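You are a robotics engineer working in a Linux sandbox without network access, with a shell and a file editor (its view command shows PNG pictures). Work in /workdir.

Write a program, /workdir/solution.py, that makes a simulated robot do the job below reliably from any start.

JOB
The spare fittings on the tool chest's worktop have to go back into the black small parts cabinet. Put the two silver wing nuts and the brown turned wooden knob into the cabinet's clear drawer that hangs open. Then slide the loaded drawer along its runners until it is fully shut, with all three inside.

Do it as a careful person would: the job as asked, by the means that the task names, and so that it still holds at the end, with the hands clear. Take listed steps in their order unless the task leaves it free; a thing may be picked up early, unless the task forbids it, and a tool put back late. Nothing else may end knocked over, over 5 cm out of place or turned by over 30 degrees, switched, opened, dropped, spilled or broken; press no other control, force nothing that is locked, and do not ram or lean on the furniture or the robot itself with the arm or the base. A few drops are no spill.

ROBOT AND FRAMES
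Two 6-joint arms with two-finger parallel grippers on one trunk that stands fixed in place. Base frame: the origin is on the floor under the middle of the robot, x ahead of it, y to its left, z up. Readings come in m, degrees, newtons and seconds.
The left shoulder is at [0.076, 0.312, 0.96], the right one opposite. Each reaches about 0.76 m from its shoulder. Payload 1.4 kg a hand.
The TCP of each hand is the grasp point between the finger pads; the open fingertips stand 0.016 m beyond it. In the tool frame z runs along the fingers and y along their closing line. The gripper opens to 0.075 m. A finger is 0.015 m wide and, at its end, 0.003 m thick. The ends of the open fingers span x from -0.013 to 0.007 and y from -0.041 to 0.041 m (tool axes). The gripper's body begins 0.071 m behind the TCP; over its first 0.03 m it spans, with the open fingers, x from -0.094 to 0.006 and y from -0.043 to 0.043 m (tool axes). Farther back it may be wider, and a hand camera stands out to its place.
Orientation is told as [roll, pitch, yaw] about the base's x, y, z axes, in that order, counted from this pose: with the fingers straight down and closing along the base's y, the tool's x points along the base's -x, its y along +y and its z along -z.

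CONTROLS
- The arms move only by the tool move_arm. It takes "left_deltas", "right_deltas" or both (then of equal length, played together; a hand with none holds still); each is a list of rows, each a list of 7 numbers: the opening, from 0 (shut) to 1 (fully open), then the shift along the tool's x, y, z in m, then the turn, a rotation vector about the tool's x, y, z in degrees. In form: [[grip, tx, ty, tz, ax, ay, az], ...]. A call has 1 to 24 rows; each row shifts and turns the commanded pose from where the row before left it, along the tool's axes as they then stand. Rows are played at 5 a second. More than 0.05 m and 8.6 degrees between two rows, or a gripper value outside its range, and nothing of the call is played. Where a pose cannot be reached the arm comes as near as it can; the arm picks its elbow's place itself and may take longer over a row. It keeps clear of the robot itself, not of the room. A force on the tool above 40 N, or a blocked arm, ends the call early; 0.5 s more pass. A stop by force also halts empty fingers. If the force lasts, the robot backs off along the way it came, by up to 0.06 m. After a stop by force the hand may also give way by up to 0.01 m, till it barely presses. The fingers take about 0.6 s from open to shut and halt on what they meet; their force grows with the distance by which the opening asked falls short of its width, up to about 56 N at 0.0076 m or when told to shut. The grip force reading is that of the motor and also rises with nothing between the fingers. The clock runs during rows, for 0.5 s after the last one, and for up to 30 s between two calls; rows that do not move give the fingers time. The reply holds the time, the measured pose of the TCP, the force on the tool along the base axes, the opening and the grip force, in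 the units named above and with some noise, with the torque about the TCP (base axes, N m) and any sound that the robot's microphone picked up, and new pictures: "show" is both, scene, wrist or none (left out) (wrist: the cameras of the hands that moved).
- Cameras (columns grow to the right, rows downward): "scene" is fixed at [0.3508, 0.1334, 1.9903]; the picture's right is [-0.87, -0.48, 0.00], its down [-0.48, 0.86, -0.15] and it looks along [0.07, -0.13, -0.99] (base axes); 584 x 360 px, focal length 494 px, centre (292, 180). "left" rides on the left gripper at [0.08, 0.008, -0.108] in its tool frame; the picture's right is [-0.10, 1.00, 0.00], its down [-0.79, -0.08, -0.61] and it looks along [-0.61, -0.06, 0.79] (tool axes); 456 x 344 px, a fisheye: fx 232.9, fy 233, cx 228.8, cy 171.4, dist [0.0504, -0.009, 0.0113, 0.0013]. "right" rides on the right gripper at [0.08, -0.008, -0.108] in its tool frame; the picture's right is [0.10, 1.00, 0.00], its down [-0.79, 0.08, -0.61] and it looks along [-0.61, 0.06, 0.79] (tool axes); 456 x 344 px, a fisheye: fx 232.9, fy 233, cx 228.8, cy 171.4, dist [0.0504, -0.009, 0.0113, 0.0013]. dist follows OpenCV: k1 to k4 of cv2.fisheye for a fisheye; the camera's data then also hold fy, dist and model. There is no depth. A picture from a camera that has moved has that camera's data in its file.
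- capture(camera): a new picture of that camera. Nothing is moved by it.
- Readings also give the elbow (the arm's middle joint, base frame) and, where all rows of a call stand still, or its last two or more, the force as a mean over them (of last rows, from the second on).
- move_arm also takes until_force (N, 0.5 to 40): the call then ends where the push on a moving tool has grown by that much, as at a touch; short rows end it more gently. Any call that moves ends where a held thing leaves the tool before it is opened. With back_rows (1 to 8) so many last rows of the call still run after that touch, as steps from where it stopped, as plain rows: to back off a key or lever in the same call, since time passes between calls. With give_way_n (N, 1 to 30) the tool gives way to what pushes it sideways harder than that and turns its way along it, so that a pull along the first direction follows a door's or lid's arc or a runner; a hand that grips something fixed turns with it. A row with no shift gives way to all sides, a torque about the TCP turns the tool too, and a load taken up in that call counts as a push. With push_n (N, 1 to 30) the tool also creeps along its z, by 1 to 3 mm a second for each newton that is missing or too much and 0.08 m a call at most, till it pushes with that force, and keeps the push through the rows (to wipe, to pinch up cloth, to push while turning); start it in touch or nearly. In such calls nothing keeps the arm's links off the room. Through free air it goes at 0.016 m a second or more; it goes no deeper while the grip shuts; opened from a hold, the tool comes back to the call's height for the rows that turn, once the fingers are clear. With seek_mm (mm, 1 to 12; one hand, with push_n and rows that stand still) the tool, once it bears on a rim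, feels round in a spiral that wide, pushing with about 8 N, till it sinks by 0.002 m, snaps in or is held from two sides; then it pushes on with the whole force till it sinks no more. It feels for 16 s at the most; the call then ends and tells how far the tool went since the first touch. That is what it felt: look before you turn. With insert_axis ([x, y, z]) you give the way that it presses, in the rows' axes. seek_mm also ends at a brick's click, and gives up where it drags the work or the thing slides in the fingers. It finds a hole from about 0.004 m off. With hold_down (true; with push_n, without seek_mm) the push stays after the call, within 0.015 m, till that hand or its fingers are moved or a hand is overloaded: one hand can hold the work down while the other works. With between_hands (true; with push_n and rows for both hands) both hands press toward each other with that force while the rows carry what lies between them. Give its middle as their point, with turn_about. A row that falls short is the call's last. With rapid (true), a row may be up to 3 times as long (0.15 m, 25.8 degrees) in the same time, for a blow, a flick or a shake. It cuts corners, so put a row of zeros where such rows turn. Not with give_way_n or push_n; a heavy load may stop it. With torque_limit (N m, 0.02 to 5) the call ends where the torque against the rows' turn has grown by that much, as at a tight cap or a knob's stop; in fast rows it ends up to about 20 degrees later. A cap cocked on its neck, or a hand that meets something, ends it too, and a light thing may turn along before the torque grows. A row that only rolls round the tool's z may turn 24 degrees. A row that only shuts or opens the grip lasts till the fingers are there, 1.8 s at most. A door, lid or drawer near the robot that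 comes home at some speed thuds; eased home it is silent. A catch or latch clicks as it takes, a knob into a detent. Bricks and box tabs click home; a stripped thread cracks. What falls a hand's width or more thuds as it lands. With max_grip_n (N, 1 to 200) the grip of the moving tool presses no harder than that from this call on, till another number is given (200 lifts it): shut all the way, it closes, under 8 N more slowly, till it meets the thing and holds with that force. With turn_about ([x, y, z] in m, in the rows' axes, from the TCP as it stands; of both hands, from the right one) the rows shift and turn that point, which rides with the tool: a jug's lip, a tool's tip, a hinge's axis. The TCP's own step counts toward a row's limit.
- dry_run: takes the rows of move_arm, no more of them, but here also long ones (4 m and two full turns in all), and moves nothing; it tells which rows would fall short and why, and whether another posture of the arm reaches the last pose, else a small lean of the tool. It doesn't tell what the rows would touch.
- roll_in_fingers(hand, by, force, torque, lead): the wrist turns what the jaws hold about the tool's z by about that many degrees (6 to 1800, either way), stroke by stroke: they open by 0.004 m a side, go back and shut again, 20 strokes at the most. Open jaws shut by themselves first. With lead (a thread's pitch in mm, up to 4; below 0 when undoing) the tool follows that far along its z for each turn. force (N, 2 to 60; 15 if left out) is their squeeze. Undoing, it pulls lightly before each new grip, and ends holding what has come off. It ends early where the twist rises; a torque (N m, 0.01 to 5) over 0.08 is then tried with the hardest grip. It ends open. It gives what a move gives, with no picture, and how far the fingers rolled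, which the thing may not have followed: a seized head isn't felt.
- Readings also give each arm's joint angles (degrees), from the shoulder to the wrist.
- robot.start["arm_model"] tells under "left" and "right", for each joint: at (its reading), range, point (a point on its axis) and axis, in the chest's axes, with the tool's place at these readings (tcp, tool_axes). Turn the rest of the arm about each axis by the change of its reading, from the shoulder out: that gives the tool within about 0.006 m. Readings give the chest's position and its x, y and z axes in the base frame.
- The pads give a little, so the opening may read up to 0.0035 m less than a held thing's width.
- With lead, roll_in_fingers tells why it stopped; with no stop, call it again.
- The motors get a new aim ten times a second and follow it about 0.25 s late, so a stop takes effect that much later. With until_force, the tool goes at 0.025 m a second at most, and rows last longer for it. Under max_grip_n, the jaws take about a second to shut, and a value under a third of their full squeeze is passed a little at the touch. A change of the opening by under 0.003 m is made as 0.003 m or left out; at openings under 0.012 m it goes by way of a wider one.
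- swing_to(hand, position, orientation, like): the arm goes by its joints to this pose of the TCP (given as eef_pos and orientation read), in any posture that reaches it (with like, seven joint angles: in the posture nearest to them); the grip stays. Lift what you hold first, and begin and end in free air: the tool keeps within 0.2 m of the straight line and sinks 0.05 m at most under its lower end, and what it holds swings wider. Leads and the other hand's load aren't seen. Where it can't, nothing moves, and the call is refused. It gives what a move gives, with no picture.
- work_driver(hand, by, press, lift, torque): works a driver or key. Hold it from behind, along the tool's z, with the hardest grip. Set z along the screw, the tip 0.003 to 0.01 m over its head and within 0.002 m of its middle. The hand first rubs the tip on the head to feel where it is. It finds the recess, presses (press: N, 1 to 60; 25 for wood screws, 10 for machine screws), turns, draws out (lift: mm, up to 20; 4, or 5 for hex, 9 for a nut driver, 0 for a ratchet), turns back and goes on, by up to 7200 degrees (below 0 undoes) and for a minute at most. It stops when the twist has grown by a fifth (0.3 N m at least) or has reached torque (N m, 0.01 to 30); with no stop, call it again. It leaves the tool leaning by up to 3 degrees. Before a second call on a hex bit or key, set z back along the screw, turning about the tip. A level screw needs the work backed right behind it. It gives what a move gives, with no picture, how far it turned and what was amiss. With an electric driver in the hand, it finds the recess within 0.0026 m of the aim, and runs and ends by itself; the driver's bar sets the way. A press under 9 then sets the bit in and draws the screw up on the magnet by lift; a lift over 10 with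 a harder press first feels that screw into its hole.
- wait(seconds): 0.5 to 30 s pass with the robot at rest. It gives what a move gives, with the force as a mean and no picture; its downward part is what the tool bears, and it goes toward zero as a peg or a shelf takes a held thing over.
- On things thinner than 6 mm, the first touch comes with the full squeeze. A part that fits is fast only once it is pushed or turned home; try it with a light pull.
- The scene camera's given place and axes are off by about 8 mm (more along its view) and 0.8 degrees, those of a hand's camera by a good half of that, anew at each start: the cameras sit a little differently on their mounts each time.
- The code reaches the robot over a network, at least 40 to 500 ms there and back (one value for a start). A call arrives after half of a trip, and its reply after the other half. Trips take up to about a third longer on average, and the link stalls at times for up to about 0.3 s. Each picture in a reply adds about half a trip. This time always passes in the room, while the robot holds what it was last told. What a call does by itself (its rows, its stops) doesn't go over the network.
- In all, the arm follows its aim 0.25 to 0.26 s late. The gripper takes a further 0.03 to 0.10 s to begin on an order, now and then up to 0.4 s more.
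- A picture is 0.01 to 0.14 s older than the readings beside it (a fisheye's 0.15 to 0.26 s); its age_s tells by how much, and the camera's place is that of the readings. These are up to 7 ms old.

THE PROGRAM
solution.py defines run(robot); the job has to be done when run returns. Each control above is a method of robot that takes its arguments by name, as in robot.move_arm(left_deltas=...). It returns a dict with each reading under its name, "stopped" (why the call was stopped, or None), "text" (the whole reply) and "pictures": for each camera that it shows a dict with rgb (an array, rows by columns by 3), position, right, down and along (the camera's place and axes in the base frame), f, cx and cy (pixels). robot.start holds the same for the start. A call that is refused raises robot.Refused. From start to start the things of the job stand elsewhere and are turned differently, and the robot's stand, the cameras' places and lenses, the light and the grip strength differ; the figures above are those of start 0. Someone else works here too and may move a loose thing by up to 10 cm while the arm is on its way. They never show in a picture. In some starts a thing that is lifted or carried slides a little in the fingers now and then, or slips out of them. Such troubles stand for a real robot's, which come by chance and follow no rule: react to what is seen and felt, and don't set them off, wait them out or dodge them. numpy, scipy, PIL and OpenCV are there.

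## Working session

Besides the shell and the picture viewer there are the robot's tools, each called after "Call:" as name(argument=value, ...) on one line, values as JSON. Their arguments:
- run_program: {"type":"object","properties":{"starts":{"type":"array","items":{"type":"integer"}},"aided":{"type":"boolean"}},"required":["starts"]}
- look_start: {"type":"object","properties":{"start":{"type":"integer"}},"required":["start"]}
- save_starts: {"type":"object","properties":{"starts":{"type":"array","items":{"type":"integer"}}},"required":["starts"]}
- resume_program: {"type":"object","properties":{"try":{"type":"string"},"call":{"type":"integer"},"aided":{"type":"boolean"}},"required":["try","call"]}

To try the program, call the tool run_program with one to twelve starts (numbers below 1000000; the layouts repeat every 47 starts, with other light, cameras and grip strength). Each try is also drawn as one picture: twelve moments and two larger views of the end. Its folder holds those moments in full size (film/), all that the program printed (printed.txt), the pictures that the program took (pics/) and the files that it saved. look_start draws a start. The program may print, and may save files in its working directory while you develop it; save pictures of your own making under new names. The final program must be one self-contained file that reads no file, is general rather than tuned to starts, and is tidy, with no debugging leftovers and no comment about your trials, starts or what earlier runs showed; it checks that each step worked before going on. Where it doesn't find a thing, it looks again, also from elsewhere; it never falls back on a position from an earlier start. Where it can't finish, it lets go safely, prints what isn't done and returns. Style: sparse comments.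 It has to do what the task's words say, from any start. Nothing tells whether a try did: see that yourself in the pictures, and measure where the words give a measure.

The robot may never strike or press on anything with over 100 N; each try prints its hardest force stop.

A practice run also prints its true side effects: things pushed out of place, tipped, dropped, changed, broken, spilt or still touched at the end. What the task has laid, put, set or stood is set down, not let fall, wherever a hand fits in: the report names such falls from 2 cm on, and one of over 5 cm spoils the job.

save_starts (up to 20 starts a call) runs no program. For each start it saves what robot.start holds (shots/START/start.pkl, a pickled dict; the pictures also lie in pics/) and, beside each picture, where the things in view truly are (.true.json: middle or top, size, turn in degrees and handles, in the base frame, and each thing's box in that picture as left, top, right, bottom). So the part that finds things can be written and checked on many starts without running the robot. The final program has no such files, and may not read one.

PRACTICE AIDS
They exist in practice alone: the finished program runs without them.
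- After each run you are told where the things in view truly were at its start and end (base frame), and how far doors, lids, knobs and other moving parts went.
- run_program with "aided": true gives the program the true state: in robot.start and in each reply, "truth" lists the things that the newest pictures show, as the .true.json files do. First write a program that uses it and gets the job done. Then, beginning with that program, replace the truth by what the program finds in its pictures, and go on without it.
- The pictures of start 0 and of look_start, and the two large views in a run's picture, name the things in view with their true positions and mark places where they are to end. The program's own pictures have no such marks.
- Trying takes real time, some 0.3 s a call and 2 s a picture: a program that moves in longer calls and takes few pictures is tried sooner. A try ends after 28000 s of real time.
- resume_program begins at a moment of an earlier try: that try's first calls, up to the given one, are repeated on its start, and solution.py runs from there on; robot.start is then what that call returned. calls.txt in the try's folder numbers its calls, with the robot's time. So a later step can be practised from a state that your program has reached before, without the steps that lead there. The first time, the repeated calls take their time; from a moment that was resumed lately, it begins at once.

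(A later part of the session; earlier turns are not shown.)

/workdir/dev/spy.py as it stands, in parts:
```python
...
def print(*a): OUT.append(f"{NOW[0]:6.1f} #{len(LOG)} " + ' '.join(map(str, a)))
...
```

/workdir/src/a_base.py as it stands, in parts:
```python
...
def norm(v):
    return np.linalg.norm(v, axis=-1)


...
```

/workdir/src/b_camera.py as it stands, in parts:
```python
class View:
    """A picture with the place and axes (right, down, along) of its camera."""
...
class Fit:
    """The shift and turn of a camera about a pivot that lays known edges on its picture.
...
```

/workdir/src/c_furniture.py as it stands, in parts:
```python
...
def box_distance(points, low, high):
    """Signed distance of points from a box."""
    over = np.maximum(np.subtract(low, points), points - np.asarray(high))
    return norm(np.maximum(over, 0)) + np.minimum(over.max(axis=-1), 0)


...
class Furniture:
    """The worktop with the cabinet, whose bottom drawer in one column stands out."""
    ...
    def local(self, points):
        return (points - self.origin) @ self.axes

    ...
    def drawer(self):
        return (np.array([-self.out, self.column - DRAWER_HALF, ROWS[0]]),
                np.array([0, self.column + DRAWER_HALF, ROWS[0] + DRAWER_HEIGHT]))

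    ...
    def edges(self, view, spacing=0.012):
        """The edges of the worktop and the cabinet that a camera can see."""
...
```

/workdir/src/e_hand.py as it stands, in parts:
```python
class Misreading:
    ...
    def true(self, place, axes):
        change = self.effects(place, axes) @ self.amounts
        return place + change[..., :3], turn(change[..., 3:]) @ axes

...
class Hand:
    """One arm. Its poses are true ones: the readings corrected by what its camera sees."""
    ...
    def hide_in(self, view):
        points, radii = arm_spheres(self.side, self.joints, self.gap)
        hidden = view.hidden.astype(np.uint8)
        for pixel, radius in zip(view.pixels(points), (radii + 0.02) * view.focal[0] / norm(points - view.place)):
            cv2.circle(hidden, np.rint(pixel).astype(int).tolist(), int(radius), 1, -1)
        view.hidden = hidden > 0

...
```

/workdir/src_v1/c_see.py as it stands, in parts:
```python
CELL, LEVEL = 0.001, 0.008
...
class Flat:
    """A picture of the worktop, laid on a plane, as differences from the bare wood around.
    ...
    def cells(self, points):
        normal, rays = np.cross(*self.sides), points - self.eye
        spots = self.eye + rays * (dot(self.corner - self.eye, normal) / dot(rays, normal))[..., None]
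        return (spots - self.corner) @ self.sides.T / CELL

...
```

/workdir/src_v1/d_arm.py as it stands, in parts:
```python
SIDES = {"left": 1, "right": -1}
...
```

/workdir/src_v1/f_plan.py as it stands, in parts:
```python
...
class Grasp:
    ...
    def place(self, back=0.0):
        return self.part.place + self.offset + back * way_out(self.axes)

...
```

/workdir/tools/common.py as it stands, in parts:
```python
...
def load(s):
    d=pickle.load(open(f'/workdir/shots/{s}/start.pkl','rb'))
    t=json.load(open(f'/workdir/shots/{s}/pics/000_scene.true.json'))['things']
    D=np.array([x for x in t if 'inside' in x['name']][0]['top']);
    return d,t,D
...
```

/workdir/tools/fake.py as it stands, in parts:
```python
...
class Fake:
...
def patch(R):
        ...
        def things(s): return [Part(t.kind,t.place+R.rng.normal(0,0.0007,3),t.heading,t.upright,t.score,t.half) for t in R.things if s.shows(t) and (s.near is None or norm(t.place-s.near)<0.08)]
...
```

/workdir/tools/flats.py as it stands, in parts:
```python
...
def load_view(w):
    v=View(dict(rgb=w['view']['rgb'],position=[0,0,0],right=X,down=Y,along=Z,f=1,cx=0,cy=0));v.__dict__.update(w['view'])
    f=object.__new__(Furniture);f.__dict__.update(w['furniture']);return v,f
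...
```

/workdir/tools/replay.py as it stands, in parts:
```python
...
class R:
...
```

```bash
cd /workdir && for f in tools/flats.py tools/t_see.py tools/t_nut.py tools/common.py tools/replay.py tools/fake.py tools/pics.py tools/mkscene.py; do echo "## $f"; cat $f; done; ls -la v | head -40; ls shots | wc -l; ls shots/0 shots/0/pics; cat runs/013_start41/out.txt
```

```text
## tools/flats.py
import sys;sys.path.insert(0,'/workdir/tools')
from replay import *
def load_view(w):
    v=View(dict(rgb=w['view']['rgb'],position=[0,0,0],right=X,down=Y,along=Z,f=1,cx=0,cy=0));v.__dict__.update(w['view'])
    f=object.__new__(Furniture);f.__dict__.update(w['furniture']);return v,f
def brief(p): return f"{p.kind}{'' if p.upright else '(lying)'} {np.round(p.place[:2]*1000).astype(int)} {p.heading % 360:.0f} s{p.score:.2f}"
if __name__=='__main__':
    V=pickle.load(open(sys.argv[1]+'/views.pkl','rb'));rows=[]
    for w in V:
        if str(w['call']) not in sys.argv[2:]: continue
        v,f=load_view(w);fl=Flat(v,f,w['near']);T=fl.things();print(w['call'],[brief(t) for t in T])
        a=np.clip(np.exp(fl.logs)-12,0,255)[...,::-1].astype(np.uint8);b=cv2.cvtColor(np.clip(128+fl.cool*400,0,255).astype(np.uint8)*fl.seen,cv2.COLOR_GRAY2BGR)
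        for t in T:
            if t.kind=='other': continue
            for q in fl.cells(f.local(t.place)+SHAPES[t.kind][t.upright][::9]@turn((t.heading-f.yaw)*Z).T): b[int(np.clip(q[0],0,len(b)-1)),int(np.clip(q[1],0,b.shape[1]-1)),2]=255
        im=np.vstack([a,b]);rows.append(cv2.resize(im,None,fx=340/im.shape[1],fy=340/im.shape[1],interpolation=cv2.INTER_NEAREST)[:680])
    H=max(r.shape[0] for r in rows)
    cv2.imwrite('v/a.png',np.hstack([cv2.copyMakeBorder(r,0,H-r.shape[0],0,0,0) for r in rows]))
## tools/t_see.py
from t_nut import *
from multiprocessing import Pool
KIND={'wing nut':'nut','turned wooden knob':'knob','eraser':'other'}
def one(a):
    i,d=a;v,F=mk(d);t0=time.time();T=S.Flat(v,F,d.get('near'));found=T.things();dt=time.time()-t0
    truth=[t for t in d['truth'] if t['name'] in KIND and t['centre'][2]<0.895 and S.box_distance(F.local(np.array(t['centre']))+0.01*S.Z,*F.drawer())>0 and t['centre'][0]<F.origin[0]+0.0]
    rows=[];used=set()
    for p in found:
        m=[(S.norm(p.place[:2]-t['centre'][:2]),k) for k,t in enumerate(truth) if KIND[t['name']]==p.kind]
        r=dict(i=i,run=d['run'],tag=d['tag'],side=d['side'],dt=dt,**p.__dict__);r['true']=bool(m and min(m)[0]<0.016)
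        if r['true']:
            t=truth[min(m)[1]];used.add(min(m)[1]);r['err']=p.place[:2]-t['centre'][:2];r['dyaw']=(p.heading-t['yaw']+90)%180-90;r['z']=t['centre'][2]
        rows.append(r)
    for k,t in enumerate(truth):
        c=T.cells(F.local(np.array(t['centre'])))
        if k not in used and T.patch(T.seen,c,8).mean()>0.6: rows.append(dict(i=i,run=d['run'],tag=d['tag'],side=d['side'],kind='missed '+KIND[t['name']],true=False,place=np.array(t['centre']),seen=T.patch(T.seen,c,15).mean(),dt=dt))
    return rows
def dataset(files):
    D=sum((pickle.load(open(f,'rb')) for f in files),[])
    D=[d for d in D if d['side']=='scene' and 'joints' in d or d['tag'].startswith(('pre','near','survey','look'))and d['side']!='scene']
    for d in D:
        if d['tag'].startswith(('pre','near')):
            p=d['pose'][0]+d['pose'][1][:,2]*0.02
            m=[(S.norm(p[:2]-t['centre'][:2]),t['centre']) for t in d['truth'] if KIND.get(t['name'])==d['tag'].split()[1]]
            if m and min(m)[0]<0.06: d['near']=np.array(min(m)[1])+(0.002,-0.003,0);d['side']='close'
    return D
if __name__=='__main__':
    cv2.setNumThreads(1)
    D=dataset(sys.argv[1:])
    with Pool(2) as P: R=sum(P.map(one,list(enumerate(D))),[])
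    pickle.dump(R,open('v/see.pkl','wb'));print('time',np.mean([r['dt'] for r in R]))
    for scene in (('scene',),('left','right'),('close',)):
        Q=[r for r in R if r['side'] in scene and (scene!=('close',) or S.norm(r['place'][:2]-D[r['i']]['near'][:2])<0.035)];print(scene)
        for kind in ('nut','knob'):
            for true in (True,False):
                A=[r for r in Q if r['kind']==kind and r['true']==true]
                if not A: continue
                print(kind,true,len(A),'lying',sum(not r['upright'] for r in A))
                print('   ',*[f'{f} {np.percentile([r[f] for r in A],[0,5,50,95,100]).round(2)}' for f in ('score','contrast','spot','rough','dark','seen') if f in A[0]])
                if true: print('    err',np.percentile([S.norm(r['err'])*1000 for r in A],[50,90,98,100]).round(1),'yaw',np.percentile([abs(r['dyaw']) for r in A],[50,90,98,100]).round(0))
        print([(r['i'],r['kind'],r['place'][:2].round(2).tolist()) for r in Q if r['kind'].startswith('missed') or r['kind']=='other' and not r['true']])
## tools/t_nut.py
from data import *
import solution as S,time
def mk(d):
    v=object.__new__(S.View);v.__dict__=dict(d['view']);F=S.Furniture(*d['origin'][:2],0);F.column=S.COLUMNS[0]
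    if 'joints' in d:
        hid=v.hidden.astype(np.uint8)
        for s,q in d['joints'].items():
            P,r=S.arm_spheres(s,q,0.075)
            for p,rr in zip(P,r): cv2.circle(hid,tuple(int(a) for a in np.rint(v.pixels(p))),int((rr+0.02)*v.focal[0]/S.norm(p-v.place)),1,-1)
        v.hidden=hid>0
    return v,F
if __name__=='__main__':
    D=pickle.load(open('v/scenes.pkl','rb'))[:40]
    tiles=[]
    for d in D[1:25:3]:
        v,F=mk(d);t0=time.time();T=S.TopView(v,F);print(time.time()-t0,end=' ')
        im=np.stack([128-T.dark*300,128-T.cool*300],0)[:,440::-1,::-1]
        tiles.append(np.vstack([cv2.resize(np.clip(i,0,255).astype(np.uint8),None,fx=.75,fy=.75,interpolation=cv2.INTER_AREA) for i in im]))
    cv2.imwrite('v/m.png',np.vstack([np.hstack(tiles[i:i+4]) for i in range(0,len(tiles),4)]))
## tools/common.py
import pickle,json,numpy as np,cv2
np.set_printoptions(precision=4,suppress=True,linewidth=200)
def load(s):
    d=pickle.load(open(f'/workdir/shots/{s}/start.pkl','rb'))
    t=json.load(open(f'/workdir/shots/{s}/pics/000_scene.true.json'))['things']
    D=np.array([x for x in t if 'inside' in x['name']][0]['top']);
    return d,t,D
def proj(c,P):
    P=np.asarray(P,float)-c['position']
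    x,y,z=P@c['right'],P@c['down'],P@c['along']
    if c.get('model')=='fisheye':
        r=np.hypot(x,y);t=np.arctan2(r,z);k=c['dist']
        td=t*(1+k[0]*t**2+k[1]*t**4+k[2]*t**6+k[3]*t**8)/np.maximum(r,1e-9)
        return np.stack([c['cx']+c['f']*x*td,c['cy']+c['fy']*y*td],-1)
    return np.stack([c['cx']+c['f']*x/z,c['cy']+c['f']*y/z],-1)
def warp(c,P):
    uv=(proj(c,P)-0.5).astype(np.float32)
    im=cv2.remap(c['rgb'],uv[...,0],uv[...,1],cv2.INTER_CUBIC)
    h,w=c['rgb'].shape[:2]
    ok=(uv[...,0]>0)&(uv[...,0]<w-1)&(uv[...,1]>0)&(uv[...,1]<h-1)
    return im,ok
## tools/replay.py
"""replays a logged run through the current code as long as the calls are of the same kind"""
import pickle,sys,glob,numpy as np,cv2
src=''.join(open(f).read() for f in sorted(glob.glob('/workdir/src/[a-g]_*.py')));exec(src)
np.set_printoptions(precision=4,suppress=True,linewidth=200)
def start_of(d):
    return pickle.load(open(f"/workdir/shots/{int(d.split('start')[1].strip('/'))}/start.pkl",'rb'))
class R:
    class Refused(Exception): pass
    def __init__(s,start): s.start=start
    def capture(s,camera): return s.pic
def looks(d):
    L=pickle.load(open(d+'/log.pkl','rb'));V=pickle.load(open(d+'/views.pkl','rb'))
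    r=R(start_of(d));H={s:Hand(r,s) for s in SIDES}
    f=object.__new__(Furniture);f.__dict__.update(V[0]['furniture'])
    for s in H: H[s].calibrate(r.start['pictures'][s])
    for i,(who,n,k,rep) in enumerate(L,1):
        if n=='move_arm': H['left' if 'left_deltas' in k else 'right'].take(rep)
        if n=='capture' and k['camera']!='scene':
            r.pic=rep;h=H[k['camera']];v=h.look(f);yield i,h,v,f
def overlay(h,v,f,sc=2):
    im=cv2.resize(v.rgb[...,::-1],None,fx=sc,fy=sc,interpolation=cv2.INTER_CUBIC)
    im=(255*(im/255.)**0.6).astype(np.uint8)
    P=lambda q:tuple(np.rint((q+0.5)*sc-0.5).astype(int).tolist())
    for q in v.pixels(f.edges(v).points): cv2.circle(im,P(q),1,(0,0,255),-1)
    p,a=h.pose
    for q in v.pixels(p+finger_outline(h.gap).points@a.T): cv2.circle(im,P(q),1,(0,255,0),-1)
    return im
if __name__=='__main__':
    ims=[]
    for i,h,v,f in looks(sys.argv[1]):
        if str(i) in sys.argv[3:]:
            ims.append(overlay(h,v,f));print(i,f.local(h.pose[0]),f.local(v.place),h.mount[0],h.error)
    cv2.imwrite(sys.argv[2],np.hstack(ims))
## tools/fake.py
"""logic test: kinematic robot, true perception; usage: fake.py first last slip_chance"""
import pickle,sys,glob,json,time,traceback,numpy as np
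G={};exec(''.join(open(f).read() for f in sorted(glob.glob('/workdir/src/[a-g]_*.py'))),G);globals().update({k:v for k,v in G.items() if k[:2]!='__'})
class W: pass
class Fake:
    class Refused(Exception): pass
    def __init__(s,n,slip,seed):
        s.start=pickle.load(open(f'/workdir/shots/{n}/start.pkl','rb'));s.rng=np.random.default_rng(seed);s.slip=slip
        T=json.load(open(f'/workdir/shots/{n}/pics/000_scene.true.json'))['things'];D=[x for x in T if 'inside' in x['name']][0]['top']
        s.f=Furniture(D[0]+0.056,D[1]+0.129,0.);s.f.column=-0.129
        s.things=[Part('nut' if 'nut' in x['name'] else 'knob',x['centre'],x['yaw'],score=0.9) for x in T if x['name'] in('wing nut','turned wooden knob')]
        s.things+=[Part('other',x['centre'],x['yaw'],half=(x['size'][0]/2,x['size'][1]/2)) for x in T if x['name']=='eraser']
        s.pose={k:(np.array(s.start[k+'_eef_pos']),Rotation.from_euler('xyz',s.start[k+'_orientation'],degrees=True).as_matrix()@FINGERS_DOWN) for k in SIDES}
        s.gap={k:0.075 for k in SIDES};s.held={k:None for k in SIDES};s.inside=[];s.t=0;s.worst=(1,);s.notes=[];s.eye=np.array(s.start['pictures']['scene']['position']);s.mover=s.rng.random()<0.5
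    def scatter(s,p,c,sd):
        for _ in range(1000):
            q=c+s.rng.normal(0,sd,3);q[2]=TOP;l=s.f.local(q+0.01*Z);r=0.02 if p.kind=='knob' else 0.014
            if NEAR+.02<l[0] and abs(l[1])<0.28 and l[0]<-0.02 and box_distance(l,*s.f.drawer())>r and all(t is p or t.distance(q)>r for t in s.things): return q
    def fall(s,k,slipped):
        p=s.held[k];s.held[k]=None;P=s.pose[k][0]+s.pose[k][1]@PAD;l=s.f.local(P);lo,hi=s.f.drawer()
        if lo[0]<l[0]<0 and lo[1]<l[1]<hi[1] and l[2]>0.05: s.inside.append(p);return
        if not slipped and l[2]>0.045: s.notes.append('LET FALL')
        q=Part(p.kind,s.scatter(p,P,0.25*l[2]),s.rng.uniform(0,360),upright=bool(s.rng.random()<0.3),score=0.9) if slipped else p
        s.things.append(q);s.notes.append(f"{'slip' if slipped else 'set'} {q.kind} {np.round(s.f.local(q.place)[:2],3)} {q.upright} {q.heading:.0f}")
    def reply(s,stopped=None,**x):
        r=dict(stopped=stopped,text='',pictures={},time_s=s.t,**x)
        for k,(p,a) in s.pose.items(): r.update({k+'_eef_pos':p.tolist(),k+'_orientation':Rotation.from_matrix(a@FINGERS_DOWN.T).as_euler('xyz',degrees=True).tolist(),k+'_finger_gap':s.gap[k],k+'_force':[0,0,0]})
        return r
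    def wait(s,seconds): return s.reply()
    def capture(s,camera): return s.start
    def move_arm(s,**kw):
        k='left' if 'left_deltas' in kw else 'right';rows=np.array(kw[k+'_deltas']);x={};s.t+=0.7
        if len(rows)>24 or norm(rows[:,1:4]).max()>0.05 or norm(rows[:,4:]).max()>8.6: raise s.Refused(f'row too long {norm(rows[:,1:4]).max()} {norm(rows[:,4:]).max()}')
        for r in rows:
            p,a=s.pose[k];p,a=s.pose[k]=p+a@r[1:4],a@turn(r[4:]);s.t+=0.2;g=r[0]*0.075
            if s.held[k] is not None:
                if g>0.001: s.fall(k,False);s.gap[k]=g
                elif norm(r[1:4])>0.002 and s.rng.random()<s.slip: s.fall(k,True);s.gap[k]=0;return s.reply('the held thing left the tool')
            else:
                near=[t for t in s.things if t.kind!='other' and t.distance(p+a@PAD)<0.003]
                if g==0 and s.gap[k]>0 and near: s.held[k]=near[0];s.things.remove(near[0]);s.gap[k]=0.011
                else: s.gap[k]=g
            for t in s.things:
                if s.mover and t.kind!='other' and norm(p-t.place)<0.1: s.mover=False;t.place=s.scatter(t,t.place,0.05);s.notes.append(f'moved {t.kind} {np.round(s.f.local(t.place)[:2],3)} {t.heading:.0f}')
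            l=s.f.local(p+0.016*a[:,2])
            if s.gap[k]==0 and abs(l[1]+0.129)<0.05 and 0.09<l[2]<0.14 and a[0,2]>0.8 and -l[0]<s.f.out:
                s.f.out=max(0,-l[0])
                if s.f.out==0: x['heard']='click'
            elif s.f.out>0.1:
                pts,rad=arm_spheres(k,joints_for(k,p,a),s.gap[k]);c=Space(s.f).clearance(pts,rad,hollow=True);s.worst=min(s.worst,(round(float(c),3),round(s.t)))
        return s.reply(**x)
def patch(R):
    class V:
        def __init__(s,place): s.place,s.axes,s.n=place,np.eye(3),len(R.inside)
    class F:
        def __init__(s,view,f,near=None): s.view,s.near=view,near
        def shows(s,p):
            ray=np.linspace(p.place+0.008*Z,s.view.place,400)[1:]
            return all(box_distance(R.f.local(ray),*b).min()>0 for b in R.f.solids())
        def things(s): return [Part(t.kind,t.place+R.rng.normal(0,0.0007,3),t.heading,t.upright,t.score,t.half) for t in R.things if s.shows(t) and (s.near is None or norm(t.place-s.near)<0.08)]
    def find(v): f=Furniture(*R.f.origin[:2],0.);return f
    class Ft:
        def __init__(s,v,*a): s.view=v
    G.update(Flat=F,find_furniture=find,Fit=Ft,drawers_out=lambda v,f:{-0.129:R.f.out,0.:0,0.129:0},drawer_changed=lambda a,b,f:a.n!=b.n,print=lambda *a:R.notes.append(' '.join(map(str,a))[:70]))
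    Hand.calibrate=Hand.hide_in=lambda s,p:None;Hand.look=lambda s,f:V(s.pose[0]+s.pose[1]@[0.08,0,-0.108]);Job.picture_from_above=lambda s:V(R.eye)
if __name__=='__main__':
    for n in range(int(sys.argv[1]),int(sys.argv[2])):
        R=Fake(n%47,float(sys.argv[3]),n);patch(R);t=time.time()
        try: G['run'](R)
        except Exception: traceback.print_exc()
        ok=len(R.inside)==3 and R.f.out<0.002
        if not ok or R.worst[0]<0.003 or 'LET FALL' in R.notes or len(sys.argv)>4: print(n,'ok' if ok else 'FAIL',round(R.t),R.worst,round(time.time()-t),R.notes[-7:],flush=True)
## tools/pics.py
import pickle,sys,cv2,numpy as np
d,out,cols,sc=sys.argv[1],sys.argv[2],int(sys.argv[3]),float(sys.argv[4])
L=pickle.load(open(d+'/log.pkl','rb'));ims=[]
for a in sys.argv[5:]:
    n,*crop=a.split(':');n=int(n)
    for k,p in L[n-1][3]['pictures'].items():
        im=p['rgb'][...,::-1]
        if crop: x0,y0,x1,y1=map(int,crop[0].split(','));im=im[y0:y1,x0:x1]
        im=cv2.resize(np.ascontiguousarray(im),None,fx=sc,fy=sc,interpolation=cv2.INTER_CUBIC);cv2.putText(im,f'#{n} {k}',(5,18),0,0.55,(0,0,255),2);ims.append(im)
H=max(i.shape[0] for i in ims);W=max(i.shape[1] for i in ims)
ims=[cv2.copyMakeBorder(i,0,H-i.shape[0],0,W-i.shape[1],0) for i in ims]
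while len(ims)%cols: ims.append(np.zeros_like(ims[0]))
cv2.imwrite(out,np.vstack([np.hstack(ims[i:i+cols]) for i in range(0,len(ims),cols)]))
## tools/mkscene.py
from data import *
from common import load
import solution as S
out=[]
for s in range(int(sys.argv[1])):
    d,t,D=load(s);v=S.View(d['pictures']['scene']);F=S.Furniture(D[0]+0.051,D[1]+0.129,0);F.column=S.COLUMNS[0]
    ch,ag=S.align(v,F.edges(v),v.place,[0.008,0.008,0.012,0.6,0.6,0.6]);v=v.moved(ch,v.place)
    class R: start=d
    out.append(dict(run=s,tag='start',side='scene',view=v.__dict__,truth=t,origin=F.origin,joints={k:S.Hand(R,k).joints for k in S.SIDES}))
pickle.dump(out,open('v/scenes.pkl','wb'))
total 559736
drwxr-xr-x  2 agent agent      4096 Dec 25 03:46 .
drwxr-xr-x 11 agent agent      4096 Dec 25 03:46 ..
-rw-r--r--  1 agent agent    964945 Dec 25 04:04 a.png
-rw-r--r--  1 agent agent    960563 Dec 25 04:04 b.png
-rw-r--r--  1 agent agent 402746169 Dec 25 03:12 d1.pkl
-rw-r--r--  1 agent agent     52306 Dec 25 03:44 err1.pkl
-rw-r--r--  1 agent agent     68321 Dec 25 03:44 err2.pkl
-rw-r--r--  1 agent agent    842750 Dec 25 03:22 m.png
-rw-r--r--  1 agent agent      1154 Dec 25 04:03 o1.txt
-rw-r--r--  1 agent agent         0 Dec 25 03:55 o2.txt
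-rw-r--r--  1 agent agent 151551083 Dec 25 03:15 scenes.pkl
-rw-r--r--  1 agent agent    111015 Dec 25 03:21 see.pkl
-rw-r--r--  1 agent agent   3972691 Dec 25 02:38 sheet0.png
-rw-r--r--  1 agent agent   3787281 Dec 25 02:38 sheet1.png
-rw-r--r--  1 agent agent   3928428 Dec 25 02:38 sheet2.png
-rw-r--r--  1 agent agent   4141145 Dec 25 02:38 sheet3.png
80
shots/0:
pics
start.pkl

shots/0/pics:
000_left.json
000_left.png
000_left.true.json
000_right.json
000_right.png
000_right.true.json
000_scene.json
000_scene.png
000_scene.true.json
   9.9 #5   sees other [462, 439] 90 s0.00; knob [608, 301] 360 s0.98; nut [394, 244] 60 s0.76; nut [463, 404] 48 s0.73
  19.2 #7   look left 214 0.99 u2.0 [483, 299, 1076] err [6, -2, 6] [ 1.5 -3.4  1.4]
  19.2 #7   sees knob [604, 299] 360 s0.98
  24.6 #8 furniture [779, 168, 870] -0.029558096404947776 -0.129 0.125 [np.float64(1.0), np.float64(1.0)]
  24.6 #8 plan knob [608, 301] 360 s0.98 (('left', 0), 'room', 96, 'cost', 0.4, 'back', 0.09, [0.0, 45.0, 45.0, 60.0, -0.0, 0.0])
  24.6 #8 plan nut [394, 244] 60 s0.76 (('left', 0), 'room', 82, 'cost', 0.3, 'back', 0.075, [-6.0, 71.0, 89.0, 69.0, 5.0, -66.0])
  24.6 #8 plan nut [463, 404] 48 s0.73 (('left', 3), 'room', 12, 'cost', 5.0, 'back', 0.09, [6.0, 69.0, 87.0, 53.0, 25.0, -36.0])
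  30.4 #10   look left 152 0.97 u1.0 [576, 301, 1003] err [8, -4, 4] [ 1.7 -3.3  1.1]
  30.4 #10   sees knob [605, 298] 360 s0.97
  34.5 #13   look left 95 0.91 u0.4 [591, 299, 943] err [8, -4, 5] [ 1.8 -3.3  1.1]
  34.5 #13   sees knob [604, 298] 360 s0.97
  39.8 #16 GRIP knob gap 0.0153 miss [0, 1, 1] lead [2, -3, -1] F [-5.1  0.5  0. ]
  48.9 #20   look left 142 0.99 u1.6 [703, 43, 1078] err [2, -4, 10] [-0.4 -2.8  1.7]
  54.7 #23 heard thud
  63.9 #27   sees other [462, 439] 90 s0.00; nut [394, 244] 60 s0.77; nut [463, 404] 48 s0.74
  63.9 #27 change 0.3432522 0.008957097
  63.9 #27 MISSING {'nut': 2, 'knob': 0} out 0.125
  63.9 #27 plan nut [394, 244] 60 s0.77 (('left', 0), 'room', 72, 'cost', 0.3, 'back', 0.06, [-3.0, 69.0, 87.0, 72.0, 0.0, -63.0])
  63.9 #27 plan nut [463, 404] 48 s0.74 (('left', 3), 'room', 12, 'cost', 5.0, 'back', 0.09, [6.0, 69.0, 87.0, 53.0, 25.0, -36.0])
  69.8 #29   look left 109 0.83 u1.8 [395, 245, 951] err [11, -2, -2] [ 2.  -3.5 -0.2]
  69.8 #29   sees nut [432, 292] 360 s0.91; nut(lying) [372, 330] 60 s0.72
  69.8 #29 Trying again: the nut isn't where it was seen.
  76.8 #32   sees other [462, 438] 90 s0.00; nut [394, 244] 60 s0.77; nut [464, 405] 42 s0.74
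  76.8 #32 change 0.014952649 0.0057826103
  76.8 #32 MISSING {'nut': 2, 'knob': 0} out 0.125
  76.8 #32 plan nut [394, 244] 60 s0.77 (('left', 0), 'room', 73, 'cost', 0.3, 'back', 0.06, [-3.0, 69.0, 87.0, 72.0, 0.0, -63.0])
  76.8 #32 plan nut [464, 405] 42 s0.74 (('left', 3), 'room', 10, 'cost', 5.8, 'back', 0.09, [7.0, 71.0, 90.0, 49.0, 22.0, -29.0])
  82.8 #34   look left 100 0.81 u0.7 [390, 245, 949] err [11, -2, -2] [ 2.1 -3.5 -0.1]
  82.8 #34   sees nut [434, 292] 360 s0.88; nut [394, 239] 108 s0.74; nut [369, 283] 102 s0.72
  86.5 #37   look left 70 0.77 u0.3 [392, 238, 915] err [11, -2, -2] [ 2.  -3.5 -0.2]
  86.5 #37   sees nut [432, 291] 360 s0.92; nut [393, 240] 108 s0.73
  91.9 #40 GRIP nut gap 0.0116 miss [-1, 1, 0] lead [-1, -2, -4] F [-0.5 -0.9  1.2]
 102.8 #44   look left 132 0.89 u1.0 [701, 42, 1064] err [2, -4, 10] [-0.4 -2.8  1.7]
 118.3 #51   sees other [462, 439] 360 s0.00; nut [464, 405] 48 s0.74
 118.3 #51 change 0.51069784 0.0080283675
 118.3 #51 MISSING {'nut': 1, 'knob': 0} out 0.125
 118.3 #51 plan nut [464, 405] 48 s0.74 (('left', 3), 'room', 11, 'cost', 5.4, 'back', 0.09, [6.0, 69.0, 87.0, 53.0, 25.0, -35.0])
 123.5 #53   look left 128 0.99 u1.3 [436, 368, 983] err [7, -2, 4] [ 1.9 -3.2  0.2]
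 123.5 #53   sees other [456, 417] 47 s0.00
 123.5 #53 Trying again: the nut isn't where it was seen.
 129.8 #56   sees other [462, 438] 90 s0.00; nut [464, 404] 42 s0.75
 129.8 #56 change 0.025285648 0.0058727334
 129.8 #56 MISSING {'nut': 1, 'knob': 0} out 0.125
 129.8 #56 plan nut [464, 404] 42 s0.75 (('left', 3), 'room', 11, 'cost', 5.3, 'back', 0.09, [7.0, 71.0, 90.0, 49.0, 22.0, -29.0])
 135.2 #58   look left 120 0.98 u0.5 [433, 372, 980] err [7, -2, 4] [ 2.  -3.2  0.3]
 135.2 #58   sees other [456, 418] 56 s0.00
 139.3 #61   look left 99 0.98 u1.6 [446, 383, 922] err [7, -3, 4] [ 2.1 -3.2  0. ]
 139.3 #61   sees other [454, 414] 62 s0.00
 147.7 #67 GRIP nut gap 0.0 miss [0, 0, -6] lead [-5, 0, -6] F [-0.2 -0.3  1.3]
 150.4 #68 Trying again: the fingers shut beside the nut.
 156.0 #71   sees 
 156.0 #71 change 0.01275537 0.005779409
 156.0 #71 MISSING {'nut': 1, 'knob': 0} out 0.125
 162.0 #73   look left 195 0.94 u1.2 [475, 303, 1071] err [7, -1, 5] [ 1.7 -3.2  1.1]
 162.0 #73   sees 
 167.2 #74 Not done: not all parts could be put into the drawer. Outside the drawer: 1 wing nut(s) and 0 knob; the drawer isn't shut.
```

```bash
cd /workdir && python3 tools/pics.py runs/013_start41 v/b.png 3 1.3 5 29 37 53 7 73 && python3 tools/flats.py runs/013_start41 5 29 37 53 && echo ok
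```

```text
5 ['other [462 439] 90 s0.00', 'knob [608 301] 360 s0.98', 'nut [394 244] 60 s0.76', 'nut [463 404] 48 s0.73']
29 ['nut [432 292] 360 s0.91', 'nut(lying) [372 330] 60 s0.72']
37 ['nut [432 291] 360 s0.92', 'nut [393 240] 108 s0.73']
53 ['other [456 417] 47 s0.00']
ok
```

View /workdir/v/b.png

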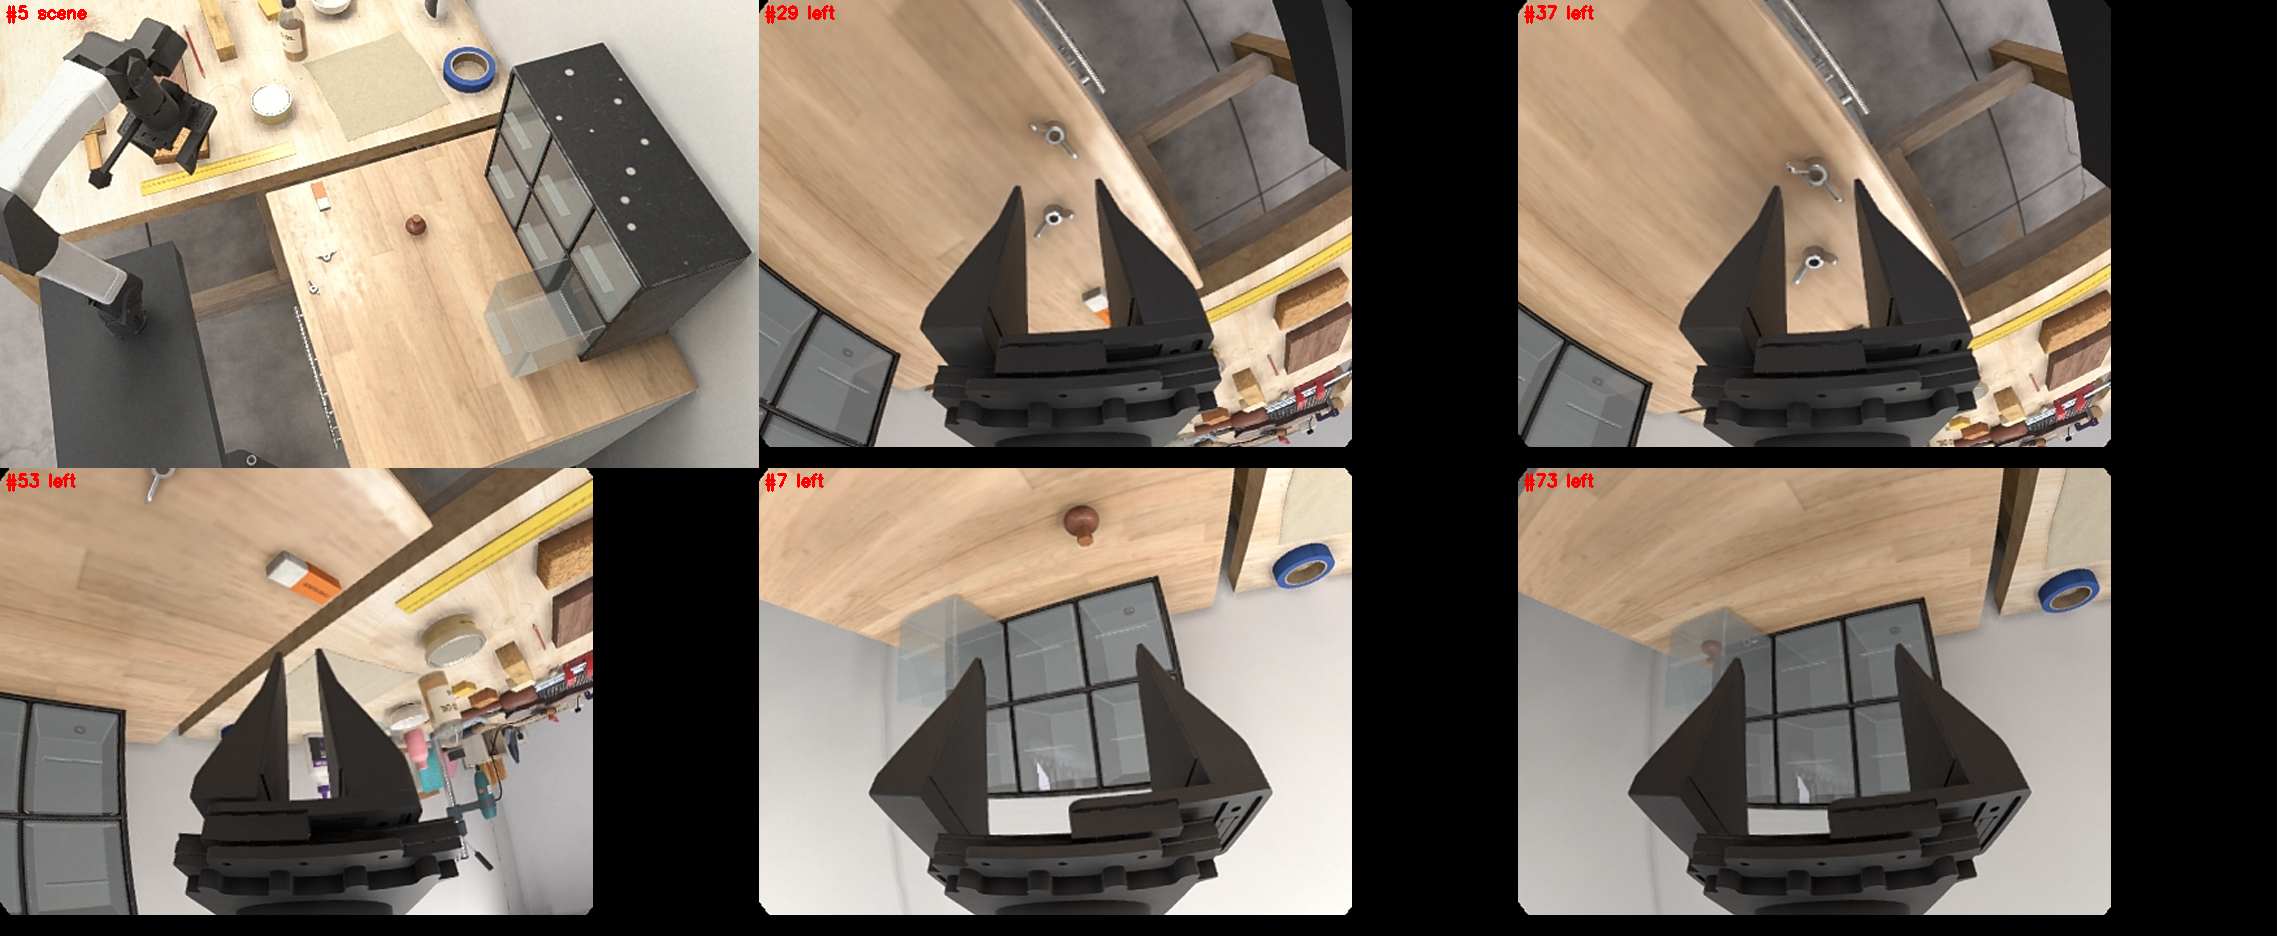

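View /workdir/v/a.png

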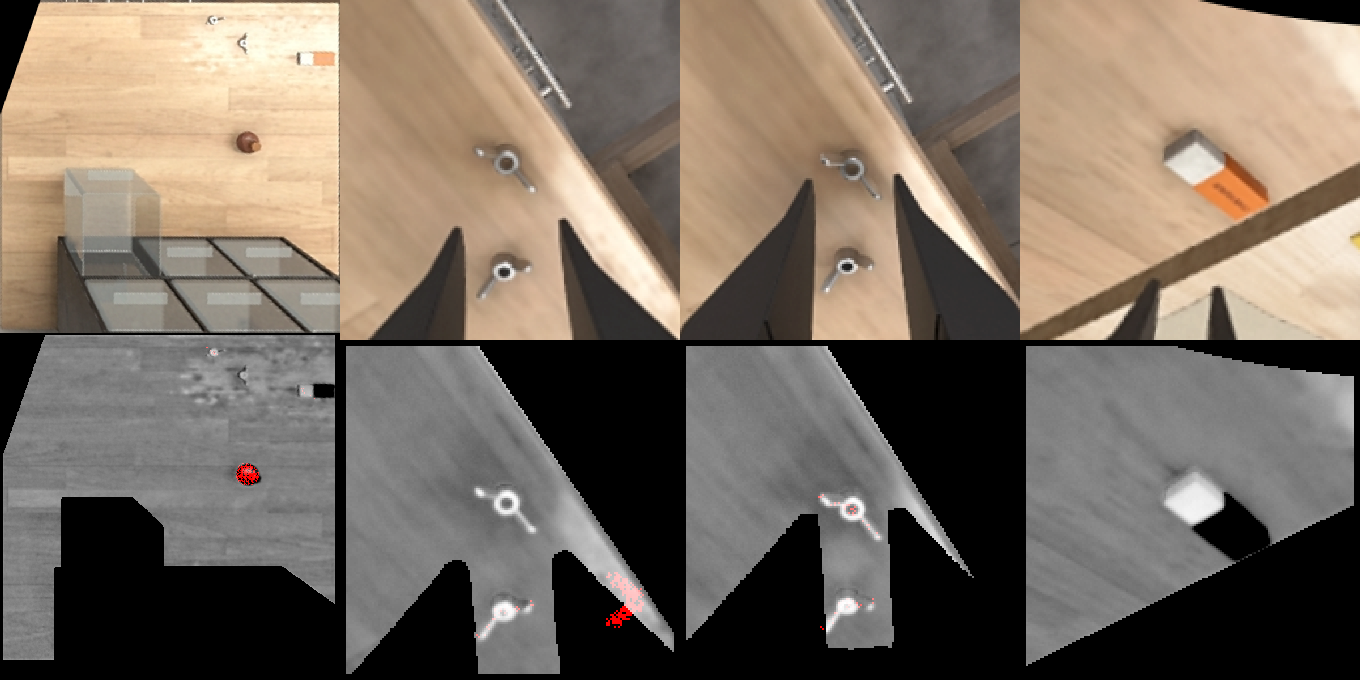

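```bash
cd /workdir && cat > tools/mkset.py <<'EOF'
"""v/set.pkl: views with truth (runs' views.pkl, shots, d1)"""
import sys,json,os;sys.path.insert(0,'/workdir/tools')
from flats import *
from multiprocessing import Pool
def slim(v): return {k:x for k,x in v.__dict__.items() if k not in('light','warmth')}
def shot(n):
    cache=f'v/shot{n}.pkl'
    if os.path.exists(cache): return pickle.load(open(cache,'rb'))
    st=pickle.load(open(f'shots/{n}/start.pkl','rb'));T=json.load(open(f'shots/{n}/pics/000_scene.true.json'))['things']
    v=View(st['pictures']['scene']);D=[x for x in T if 'inside' in x['name']][0]['top']
    f=Furniture(D[0]+0.056,D[1]+0.129,0.);f.column=-0.129
    v=Fit(v,f.edges(v),v.place,np.diag([0.008,0.008,0.012,0.6,0.6,0.6])).view
    for s in SIDES: Hand(R(st),s).hide_in(v)
    w=dict(view=slim(v),furniture=f.__dict__,near=None,truth=T,run=f'shot{n}',call=0,cls='scene');pickle.dump(w,open(cache,'wb'));return w
if __name__=='__main__':
    cv2.setNumThreads(1)
    with Pool(2) as P: out=P.map(shot,sorted(map(int,os.listdir('shots'))))
    for p in sorted(glob.glob('runs/*/views.pkl')):
        for w in pickle.load(open(p,'rb')):
            if w['truth'] is None: continue
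            w['run']=p.split('/')[1];w['cls']='close' if w['near'] is not None else 'scene' if w['view']['dist'] is None else 'wide';out.append(w)
    for d in pickle.load(open('v/d1.pkl','rb')):
        if d['side']=='scene' or not d['tag'].startswith(('pre','near','survey','look')): continue
        f=Furniture(*d['origin'][:2],0.);f.column=-0.129;near=None
        if d['tag'].startswith(('pre','near')):
            p=d['pose'][0]+d['pose'][1][:,2]*0.02
            m=[(norm(p[:2]-t['centre'][:2]),t['centre']) for t in d['truth'] if d['tag'].split()[1] in t['name'] and t['name'] in('wing nut','turned wooden knob')]
            if m and min(m)[0]<0.06: near=np.array(min(m)[1])+(0.002,-0.003,0)
        out.append(dict(view={k:x for k,x in d['view'].items() if k not in('light','warmth')},furniture=f.__dict__,near=near,truth=d['truth'],run='d1 '+str(d['run']),call=d['tag'],cls='wide' if near is None else 'close'))
    pickle.dump(out,open('v/set.pkl','wb'))
    import collections;print(collections.Counter(w['cls'] for w in out))
EOF
time python3 tools/mkset.py; python3 - <<'EOF'
import pickle
S=pickle.load(open('/workdir/v/set.pkl','rb'))
for w in (S[0],S[85],S[-1]): print(w['run'],w['call'],[t for t in w['truth'] if t['name'] in('wing nut','eraser')])
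import collections
print(collections.Counter(t['name'] for w in S[:80] for t in w['truth'] if w['furniture']['origin'][0]-0.43<t.get('centre',[9])[0]<w['furniture']['origin'][0] and abs(t['centre'][1]-w['furniture']['origin'][1])<0.3))
EOF
```

```text
Counter({'close': 163, 'scene': 162, 'wide': 52})
shot0 0 [{'name': 'wing nut', 'centre': [0.471, 0.19, 0.88], 'size': [0.038, 0.012, 0.019], 'yaw': 103.0, 'tilt': 0, 'foot_top_z': [0.87, 0.889], 'box': [231, 237, 239, 254]}, {'name': 'wing nut', 'centre': [0.357, 0.074, 0.88], 'size': [0.038, 0.012, 0.019], 'yaw': 71.0, 'tilt': 0, 'foot_top_z': [0.87, 0.889], 'box': [298, 219, 310, 231]}, {'name': 'eraser', 'centre': [0.359, 0.3, 0.876], 'size': [0.062, 0.022, 0.012], 'yaw': -90.0, 'tilt': 0, 'foot_top_z': [0.87, 0.882], 'box': [243, 299, 265, 329]}]
010_start17 34 [{'name': 'wing nut', 'centre': [0.553, 0.211, 0.88], 'size': [0.038, 0.012, 0.019], 'yaw': -74.0, 'tilt': 0, 'foot_top_z': [0.87, 0.889]}, {'name': 'wing nut', 'centre': [0.651, 0.008, 0.891], 'size': [0.038, 0.012, 0.019], 'yaw': -37.0, 'tilt': 0, 'foot_top_z': [0.882, 0.901]}, {'name': 'eraser', 'centre': [0.468, 0.35, 0.876], 'size': [0.062, 0.022, 0.012], 'yaw': -90.0, 'tilt': 0, 'foot_top_z': [0.87, 0.882]}]
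d1 009_start20 near nut [{'name': 'wing nut', 'centre': [0.682, -0.029, 0.887], 'size': [0.038, 0.012, 0.019], 'yaw': 110.0, 'tilt': 114, 'foot_top_z': [0.877, 0.896]}, {'name': 'wing nut', 'centre': [0.538, 0.06, 0.88], 'size': [0.038, 0.012, 0.019], 'yaw': -123.0, 'tilt': 0, 'foot_top_z': [0.87, 0.889]}, {'name': 'eraser', 'centre': [0.45, 0.167, 0.876], 'size': [0.062, 0.022, 0.012], 'yaw': -90.0, 'tilt': 0, 'foot_top_z': [0.87, 0.882]}]
Counter({'wing nut': 160, 'turned wooden knob': 80, 'bottom right small parts cabinet drawer': 80, 'eraser': 79, 'top tool chest drawer': 55, 'second tool chest drawer': 55})
real	0m40.116s
user	1m14.324s
sys	0m3.464s
```

```bash
cd /workdir && cat > tools/ev.py <<'EOF'
"""evaluates Flat.things on v/set.pkl; writes v/ev.pkl"""
import sys;sys.path.insert(0,'/workdir/tools')
from flats import *
from multiprocessing import Pool
import time
KIND={'wing nut':'nut','turned wooden knob':'knob','eraser':'other'}
SET=pickle.load(open('v/set.pkl','rb'))
def truths(w,f):
    out=[]
    for t in w['truth']:
        if t['name'] in KIND and t['centre'][2]<0.895:
            l=f.local(np.array(t['centre']))
            if box_distance(l+0.01*Z,*f.drawer())>0 and l[0]<0 or abs(l[1])>0.2: out.append(t)
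    return out
def one(i):
    w=SET[i];v,f=load_view(w);t0=time.time();fl=Flat(v,f,w['near']);found=fl.things();dt=time.time()-t0
    T=truths(w,f);rows=[];used=set();base=dict(i=i,run=w['run'],call=w['call'],cls=w['cls'],dt=dt)
    for p in sorted(found,key=lambda p:-p.score):
        m=[(norm(p.place[:2]-t['centre'][:2]),k) for k,t in enumerate(T) if KIND[t['name']]==p.kind]
        r=dict(base,**p.__dict__);r['true']=bool(m and min(m)[0]<(0.03 if p.kind=='other' else 0.016));r['cell']=fl.cells(f.local(p.place)+LEVEL*Z)
        if r['true']:
            t=T[min(m)[1]];r['dup']=min(m)[1] in used;used.add(min(m)[1]);r['err']=p.place[:2]-t['centre'][:2];r['dyaw']=(p.heading-t['yaw']+90)%180-90;r['tilt']=t['tilt']
        rows.append(r)
    for k,t in enumerate(T):
        c=fl.cells(f.local(np.array(t['centre'])))
        if k not in used and fl.patch(fl.seen,c,8).mean()>0.6: rows.append(dict(base,kind='missed '+KIND[t['name']],true=False,place=np.array(t['centre']),cell=c,seen=fl.patch(fl.seen,c,15).mean(),tilt=t['tilt']))
    return rows
def tiles(rows,name,half=32,sc=2,cols=14,layers=('cool','dark')):
    out=[];last=None
    for r in rows:
        if r['i']!=last: w=SET[r['i']];v,f=load_view(w);fl=Flat(v,f,w['near']);last=r['i']
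        a=np.dstack([fl.patch(np.exp(fl.logs[...,k])-12,r['cell'],half) for k in (2,1,0)])
        L=[a]+[np.dstack([fl.patch({'cool':128+400*fl.cool,'dark':200-200*fl.dark}[n] if n in('cool','dark') else 255*getattr(fl,n),r['cell'],half)*fl.patch(fl.seen,r['cell'],half)]*3) for n in layers]
        im=cv2.resize(np.clip(np.vstack(L),0,255).astype(np.uint8),None,fx=sc,fy=sc,interpolation=cv2.INTER_CUBIC)
        cv2.putText(im,f"{r['i']} {r.get('score',0):.2f}",(2,12),0,0.45,(255,0,0) if r['true'] else (0,0,255),1);out.append(im)
    while len(out)%cols: out.append(np.zeros_like(out[0]))
    cv2.imwrite(name,np.vstack([np.hstack(out[i:i+cols]) for i in range(0,len(out),cols)]))
def report(Rw,feats=('score','contrast','rough','seen')):
    for cls in ('scene','wide','close'):
        Q=[r for r in Rw if r['cls']==cls];print('==',cls,'time',np.mean([r['dt'] for r in Q]).round(2))
        for kind in ('nut','knob'):
            for true in (True,False):
                A=[r for r in Q if r['kind']==kind and r['true']==true and not r.get('dup')]
                if not A: continue
                print(kind,true,len(A),'lying',sum(not r['upright'] for r in A),*(['wrong pose',sum(r['upright']!=(r['tilt']<30) for r in A)] if true else []))
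                print('   ',*[f'{f} {np.percentile([r[f] for r in A],[0,5,50,95,100]).round(2)}' for f in feats if f in A[0]])
                if true: print('    err',np.percentile([norm(r['err'])*1000 for r in A],[50,90,98,100]).round(1),'yaw',np.percentile([abs(r['dyaw']) for r in A],[50,90,98,100]).round(0) if kind=='nut' else '')
        print('  ',[(r['i'],r['kind']) for r in Q if r['kind'].startswith('missed') or r['kind']=='other' and not r['true']])
if __name__=='__main__':
    cv2.setNumThreads(1)
    with Pool(2) as P: Rw=sum(P.map(one,range(len(SET)),chunksize=4),[])
    pickle.dump(Rw,open('v/ev.pkl','wb'));report(Rw)
EOF
time OMP_NUM_THREADS=1 OPENBLAS_NUM_THREADS=1 python3 tools/ev.py && python3 - <<'EOF'
import sys;sys.path.insert(0,'tools')
from ev import *
Rw=pickle.load(open('v/ev.pkl','rb'))
A=sorted([r for r in Rw if r['kind']=='nut' and r['true'] or r['kind']=='missed nut'],key=lambda r:r.get('score',0))
S=[r for r in A if r['cls']=='scene'];C=[r for r in A if r['cls']!='scene']
tiles(S[:10]+S[20::80][:4]+C[:24]+C[30::30][:4],'v/a.png')
EOF
```

```text
== scene time 0.68
nut True 255 lying 11 wrong pose 0
    score [0.74 0.79 0.87 0.92 0.95] contrast [0.09 0.13 0.22 0.26 0.3 ] rough [0.07 0.09 0.16 0.27 0.37] seen [0.95 1.   1.   1.   1.  ]
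    err [ 4.5  8.  12.6 13.1] yaw [ 2.  9. 45. 86.]
nut False 17 lying 1
    score [0.73 0.73 0.84 0.87 0.89] contrast [0.09 0.09 0.16 0.24 0.26] rough [0.06 0.06 0.08 0.19 0.19] seen [0.8  0.81 1.   1.   1.  ]
knob True 111 lying 0 wrong pose 0
    score [0.91 0.93 0.96 0.97 0.98] contrast [0.81 0.84 0.91 0.95 1.02] seen [0.87 1.   1.   1.   1.  ]
    err [ 4.1  8.4 12.  12.3] yaw 
knob False 16 lying 13
    score [0.86 0.86 0.87 0.96 0.96] contrast [0.67 0.67 0.68 0.92 0.92] seen [0.86 0.86 0.86 1.   1.  ]
   [(168, 'missed nut'), (168, 'missed nut'), (168, 'missed knob'), (173, 'missed nut'), (173, 'missed knob'), (176, 'missed knob'), (238, 'missed nut'), (315, 'missed nut'), (319, 'missed nut'), (321, 'missed nut'), (324, 'missed nut'), (326, 'missed nut'), (329, 'missed nut'), (329, 'missed other')]
== wide time 0.62
nut True 58 lying 0 wrong pose 0
    score [0.71 0.81 0.91 0.96 0.96] contrast [0.08 0.15 0.26 0.3  0.32] rough [0.1  0.12 0.2  0.27 0.3 ] seen [0.65 0.71 1.   1.   1.  ]
    err [ 5.3 12.4 15.  15.1] yaw [ 3. 17. 46. 80.]
nut False 10 lying 6
    score [0.79 0.8  0.82 0.91 0.96] contrast [0.16 0.16 0.16 0.25 0.3 ] rough [0.07 0.07 0.08 0.26 0.33] seen [0.83 0.83 0.93 1.   1.  ]
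knob True 34 lying 2 wrong pose 2
    score [0.8  0.87 0.98 1.   1.  ] contrast [0.46 0.53 0.92 1.01 1.02] seen [0.63 0.64 1.   1.   1.  ]
    err [ 6.1 12.7 15.7 16. ] yaw 
knob False 1 lying 0
    score [0.99 0.99 0.99 0.99 0.99] contrast [0.83 0.83 0.83 0.83 0.83] seen [0.84 0.84 0.84 0.84 0.84]
   [(82, 'missed nut'), (169, 'missed nut'), (170, 'missed nut'), (170, 'missed nut')]
== close time 0.2
nut True 120 lying 22 wrong pose 0
    score [0.72 0.78 0.9  0.95 0.97] contrast [0.15 0.16 0.25 0.33 0.34] rough [0.09 0.1  0.2  0.3  0.35] seen [0.61 0.81 1.   1.   1.  ]
    err [ 5.3 10.7 13.3 14.9] yaw [ 2.  7. 11. 28.]
nut False 13 lying 2
    score [0.72 0.72 0.86 0.92 0.93] contrast [0.09 0.1  0.18 0.31 0.32] rough [0.07 0.08 0.13 0.21 0.22] seen [0.69 0.69 0.99 1.   1.  ]
knob True 46 lying 1 wrong pose 0
    score [0.88 0.94 0.97 0.98 0.98] contrast [0.52 0.62 0.95 1.   1.01] seen [0.61 0.68 1.   1.   1.  ]
    err [ 4.  12.2 15.  15.7] yaw 
knob False 3 lying 1
    score [0.82 0.83 0.93 0.98 0.99] contrast [0.54 0.54 0.58 0.76 0.78] seen [0.63 0.64 0.69 0.79 0.8 ]
   [(111, 'missed nut'), (171, 'missed nut'), (172, 'missed nut'), (174, 'missed nut'), (175, 'missed nut'), (197, 'missed nut'), (295, 'missed nut'), (298, 'missed nut'), (320, 'missed nut'), (376, 'missed nut')]
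real	1m23.087s
user	2m41.438s
sys	0m1.622s
```

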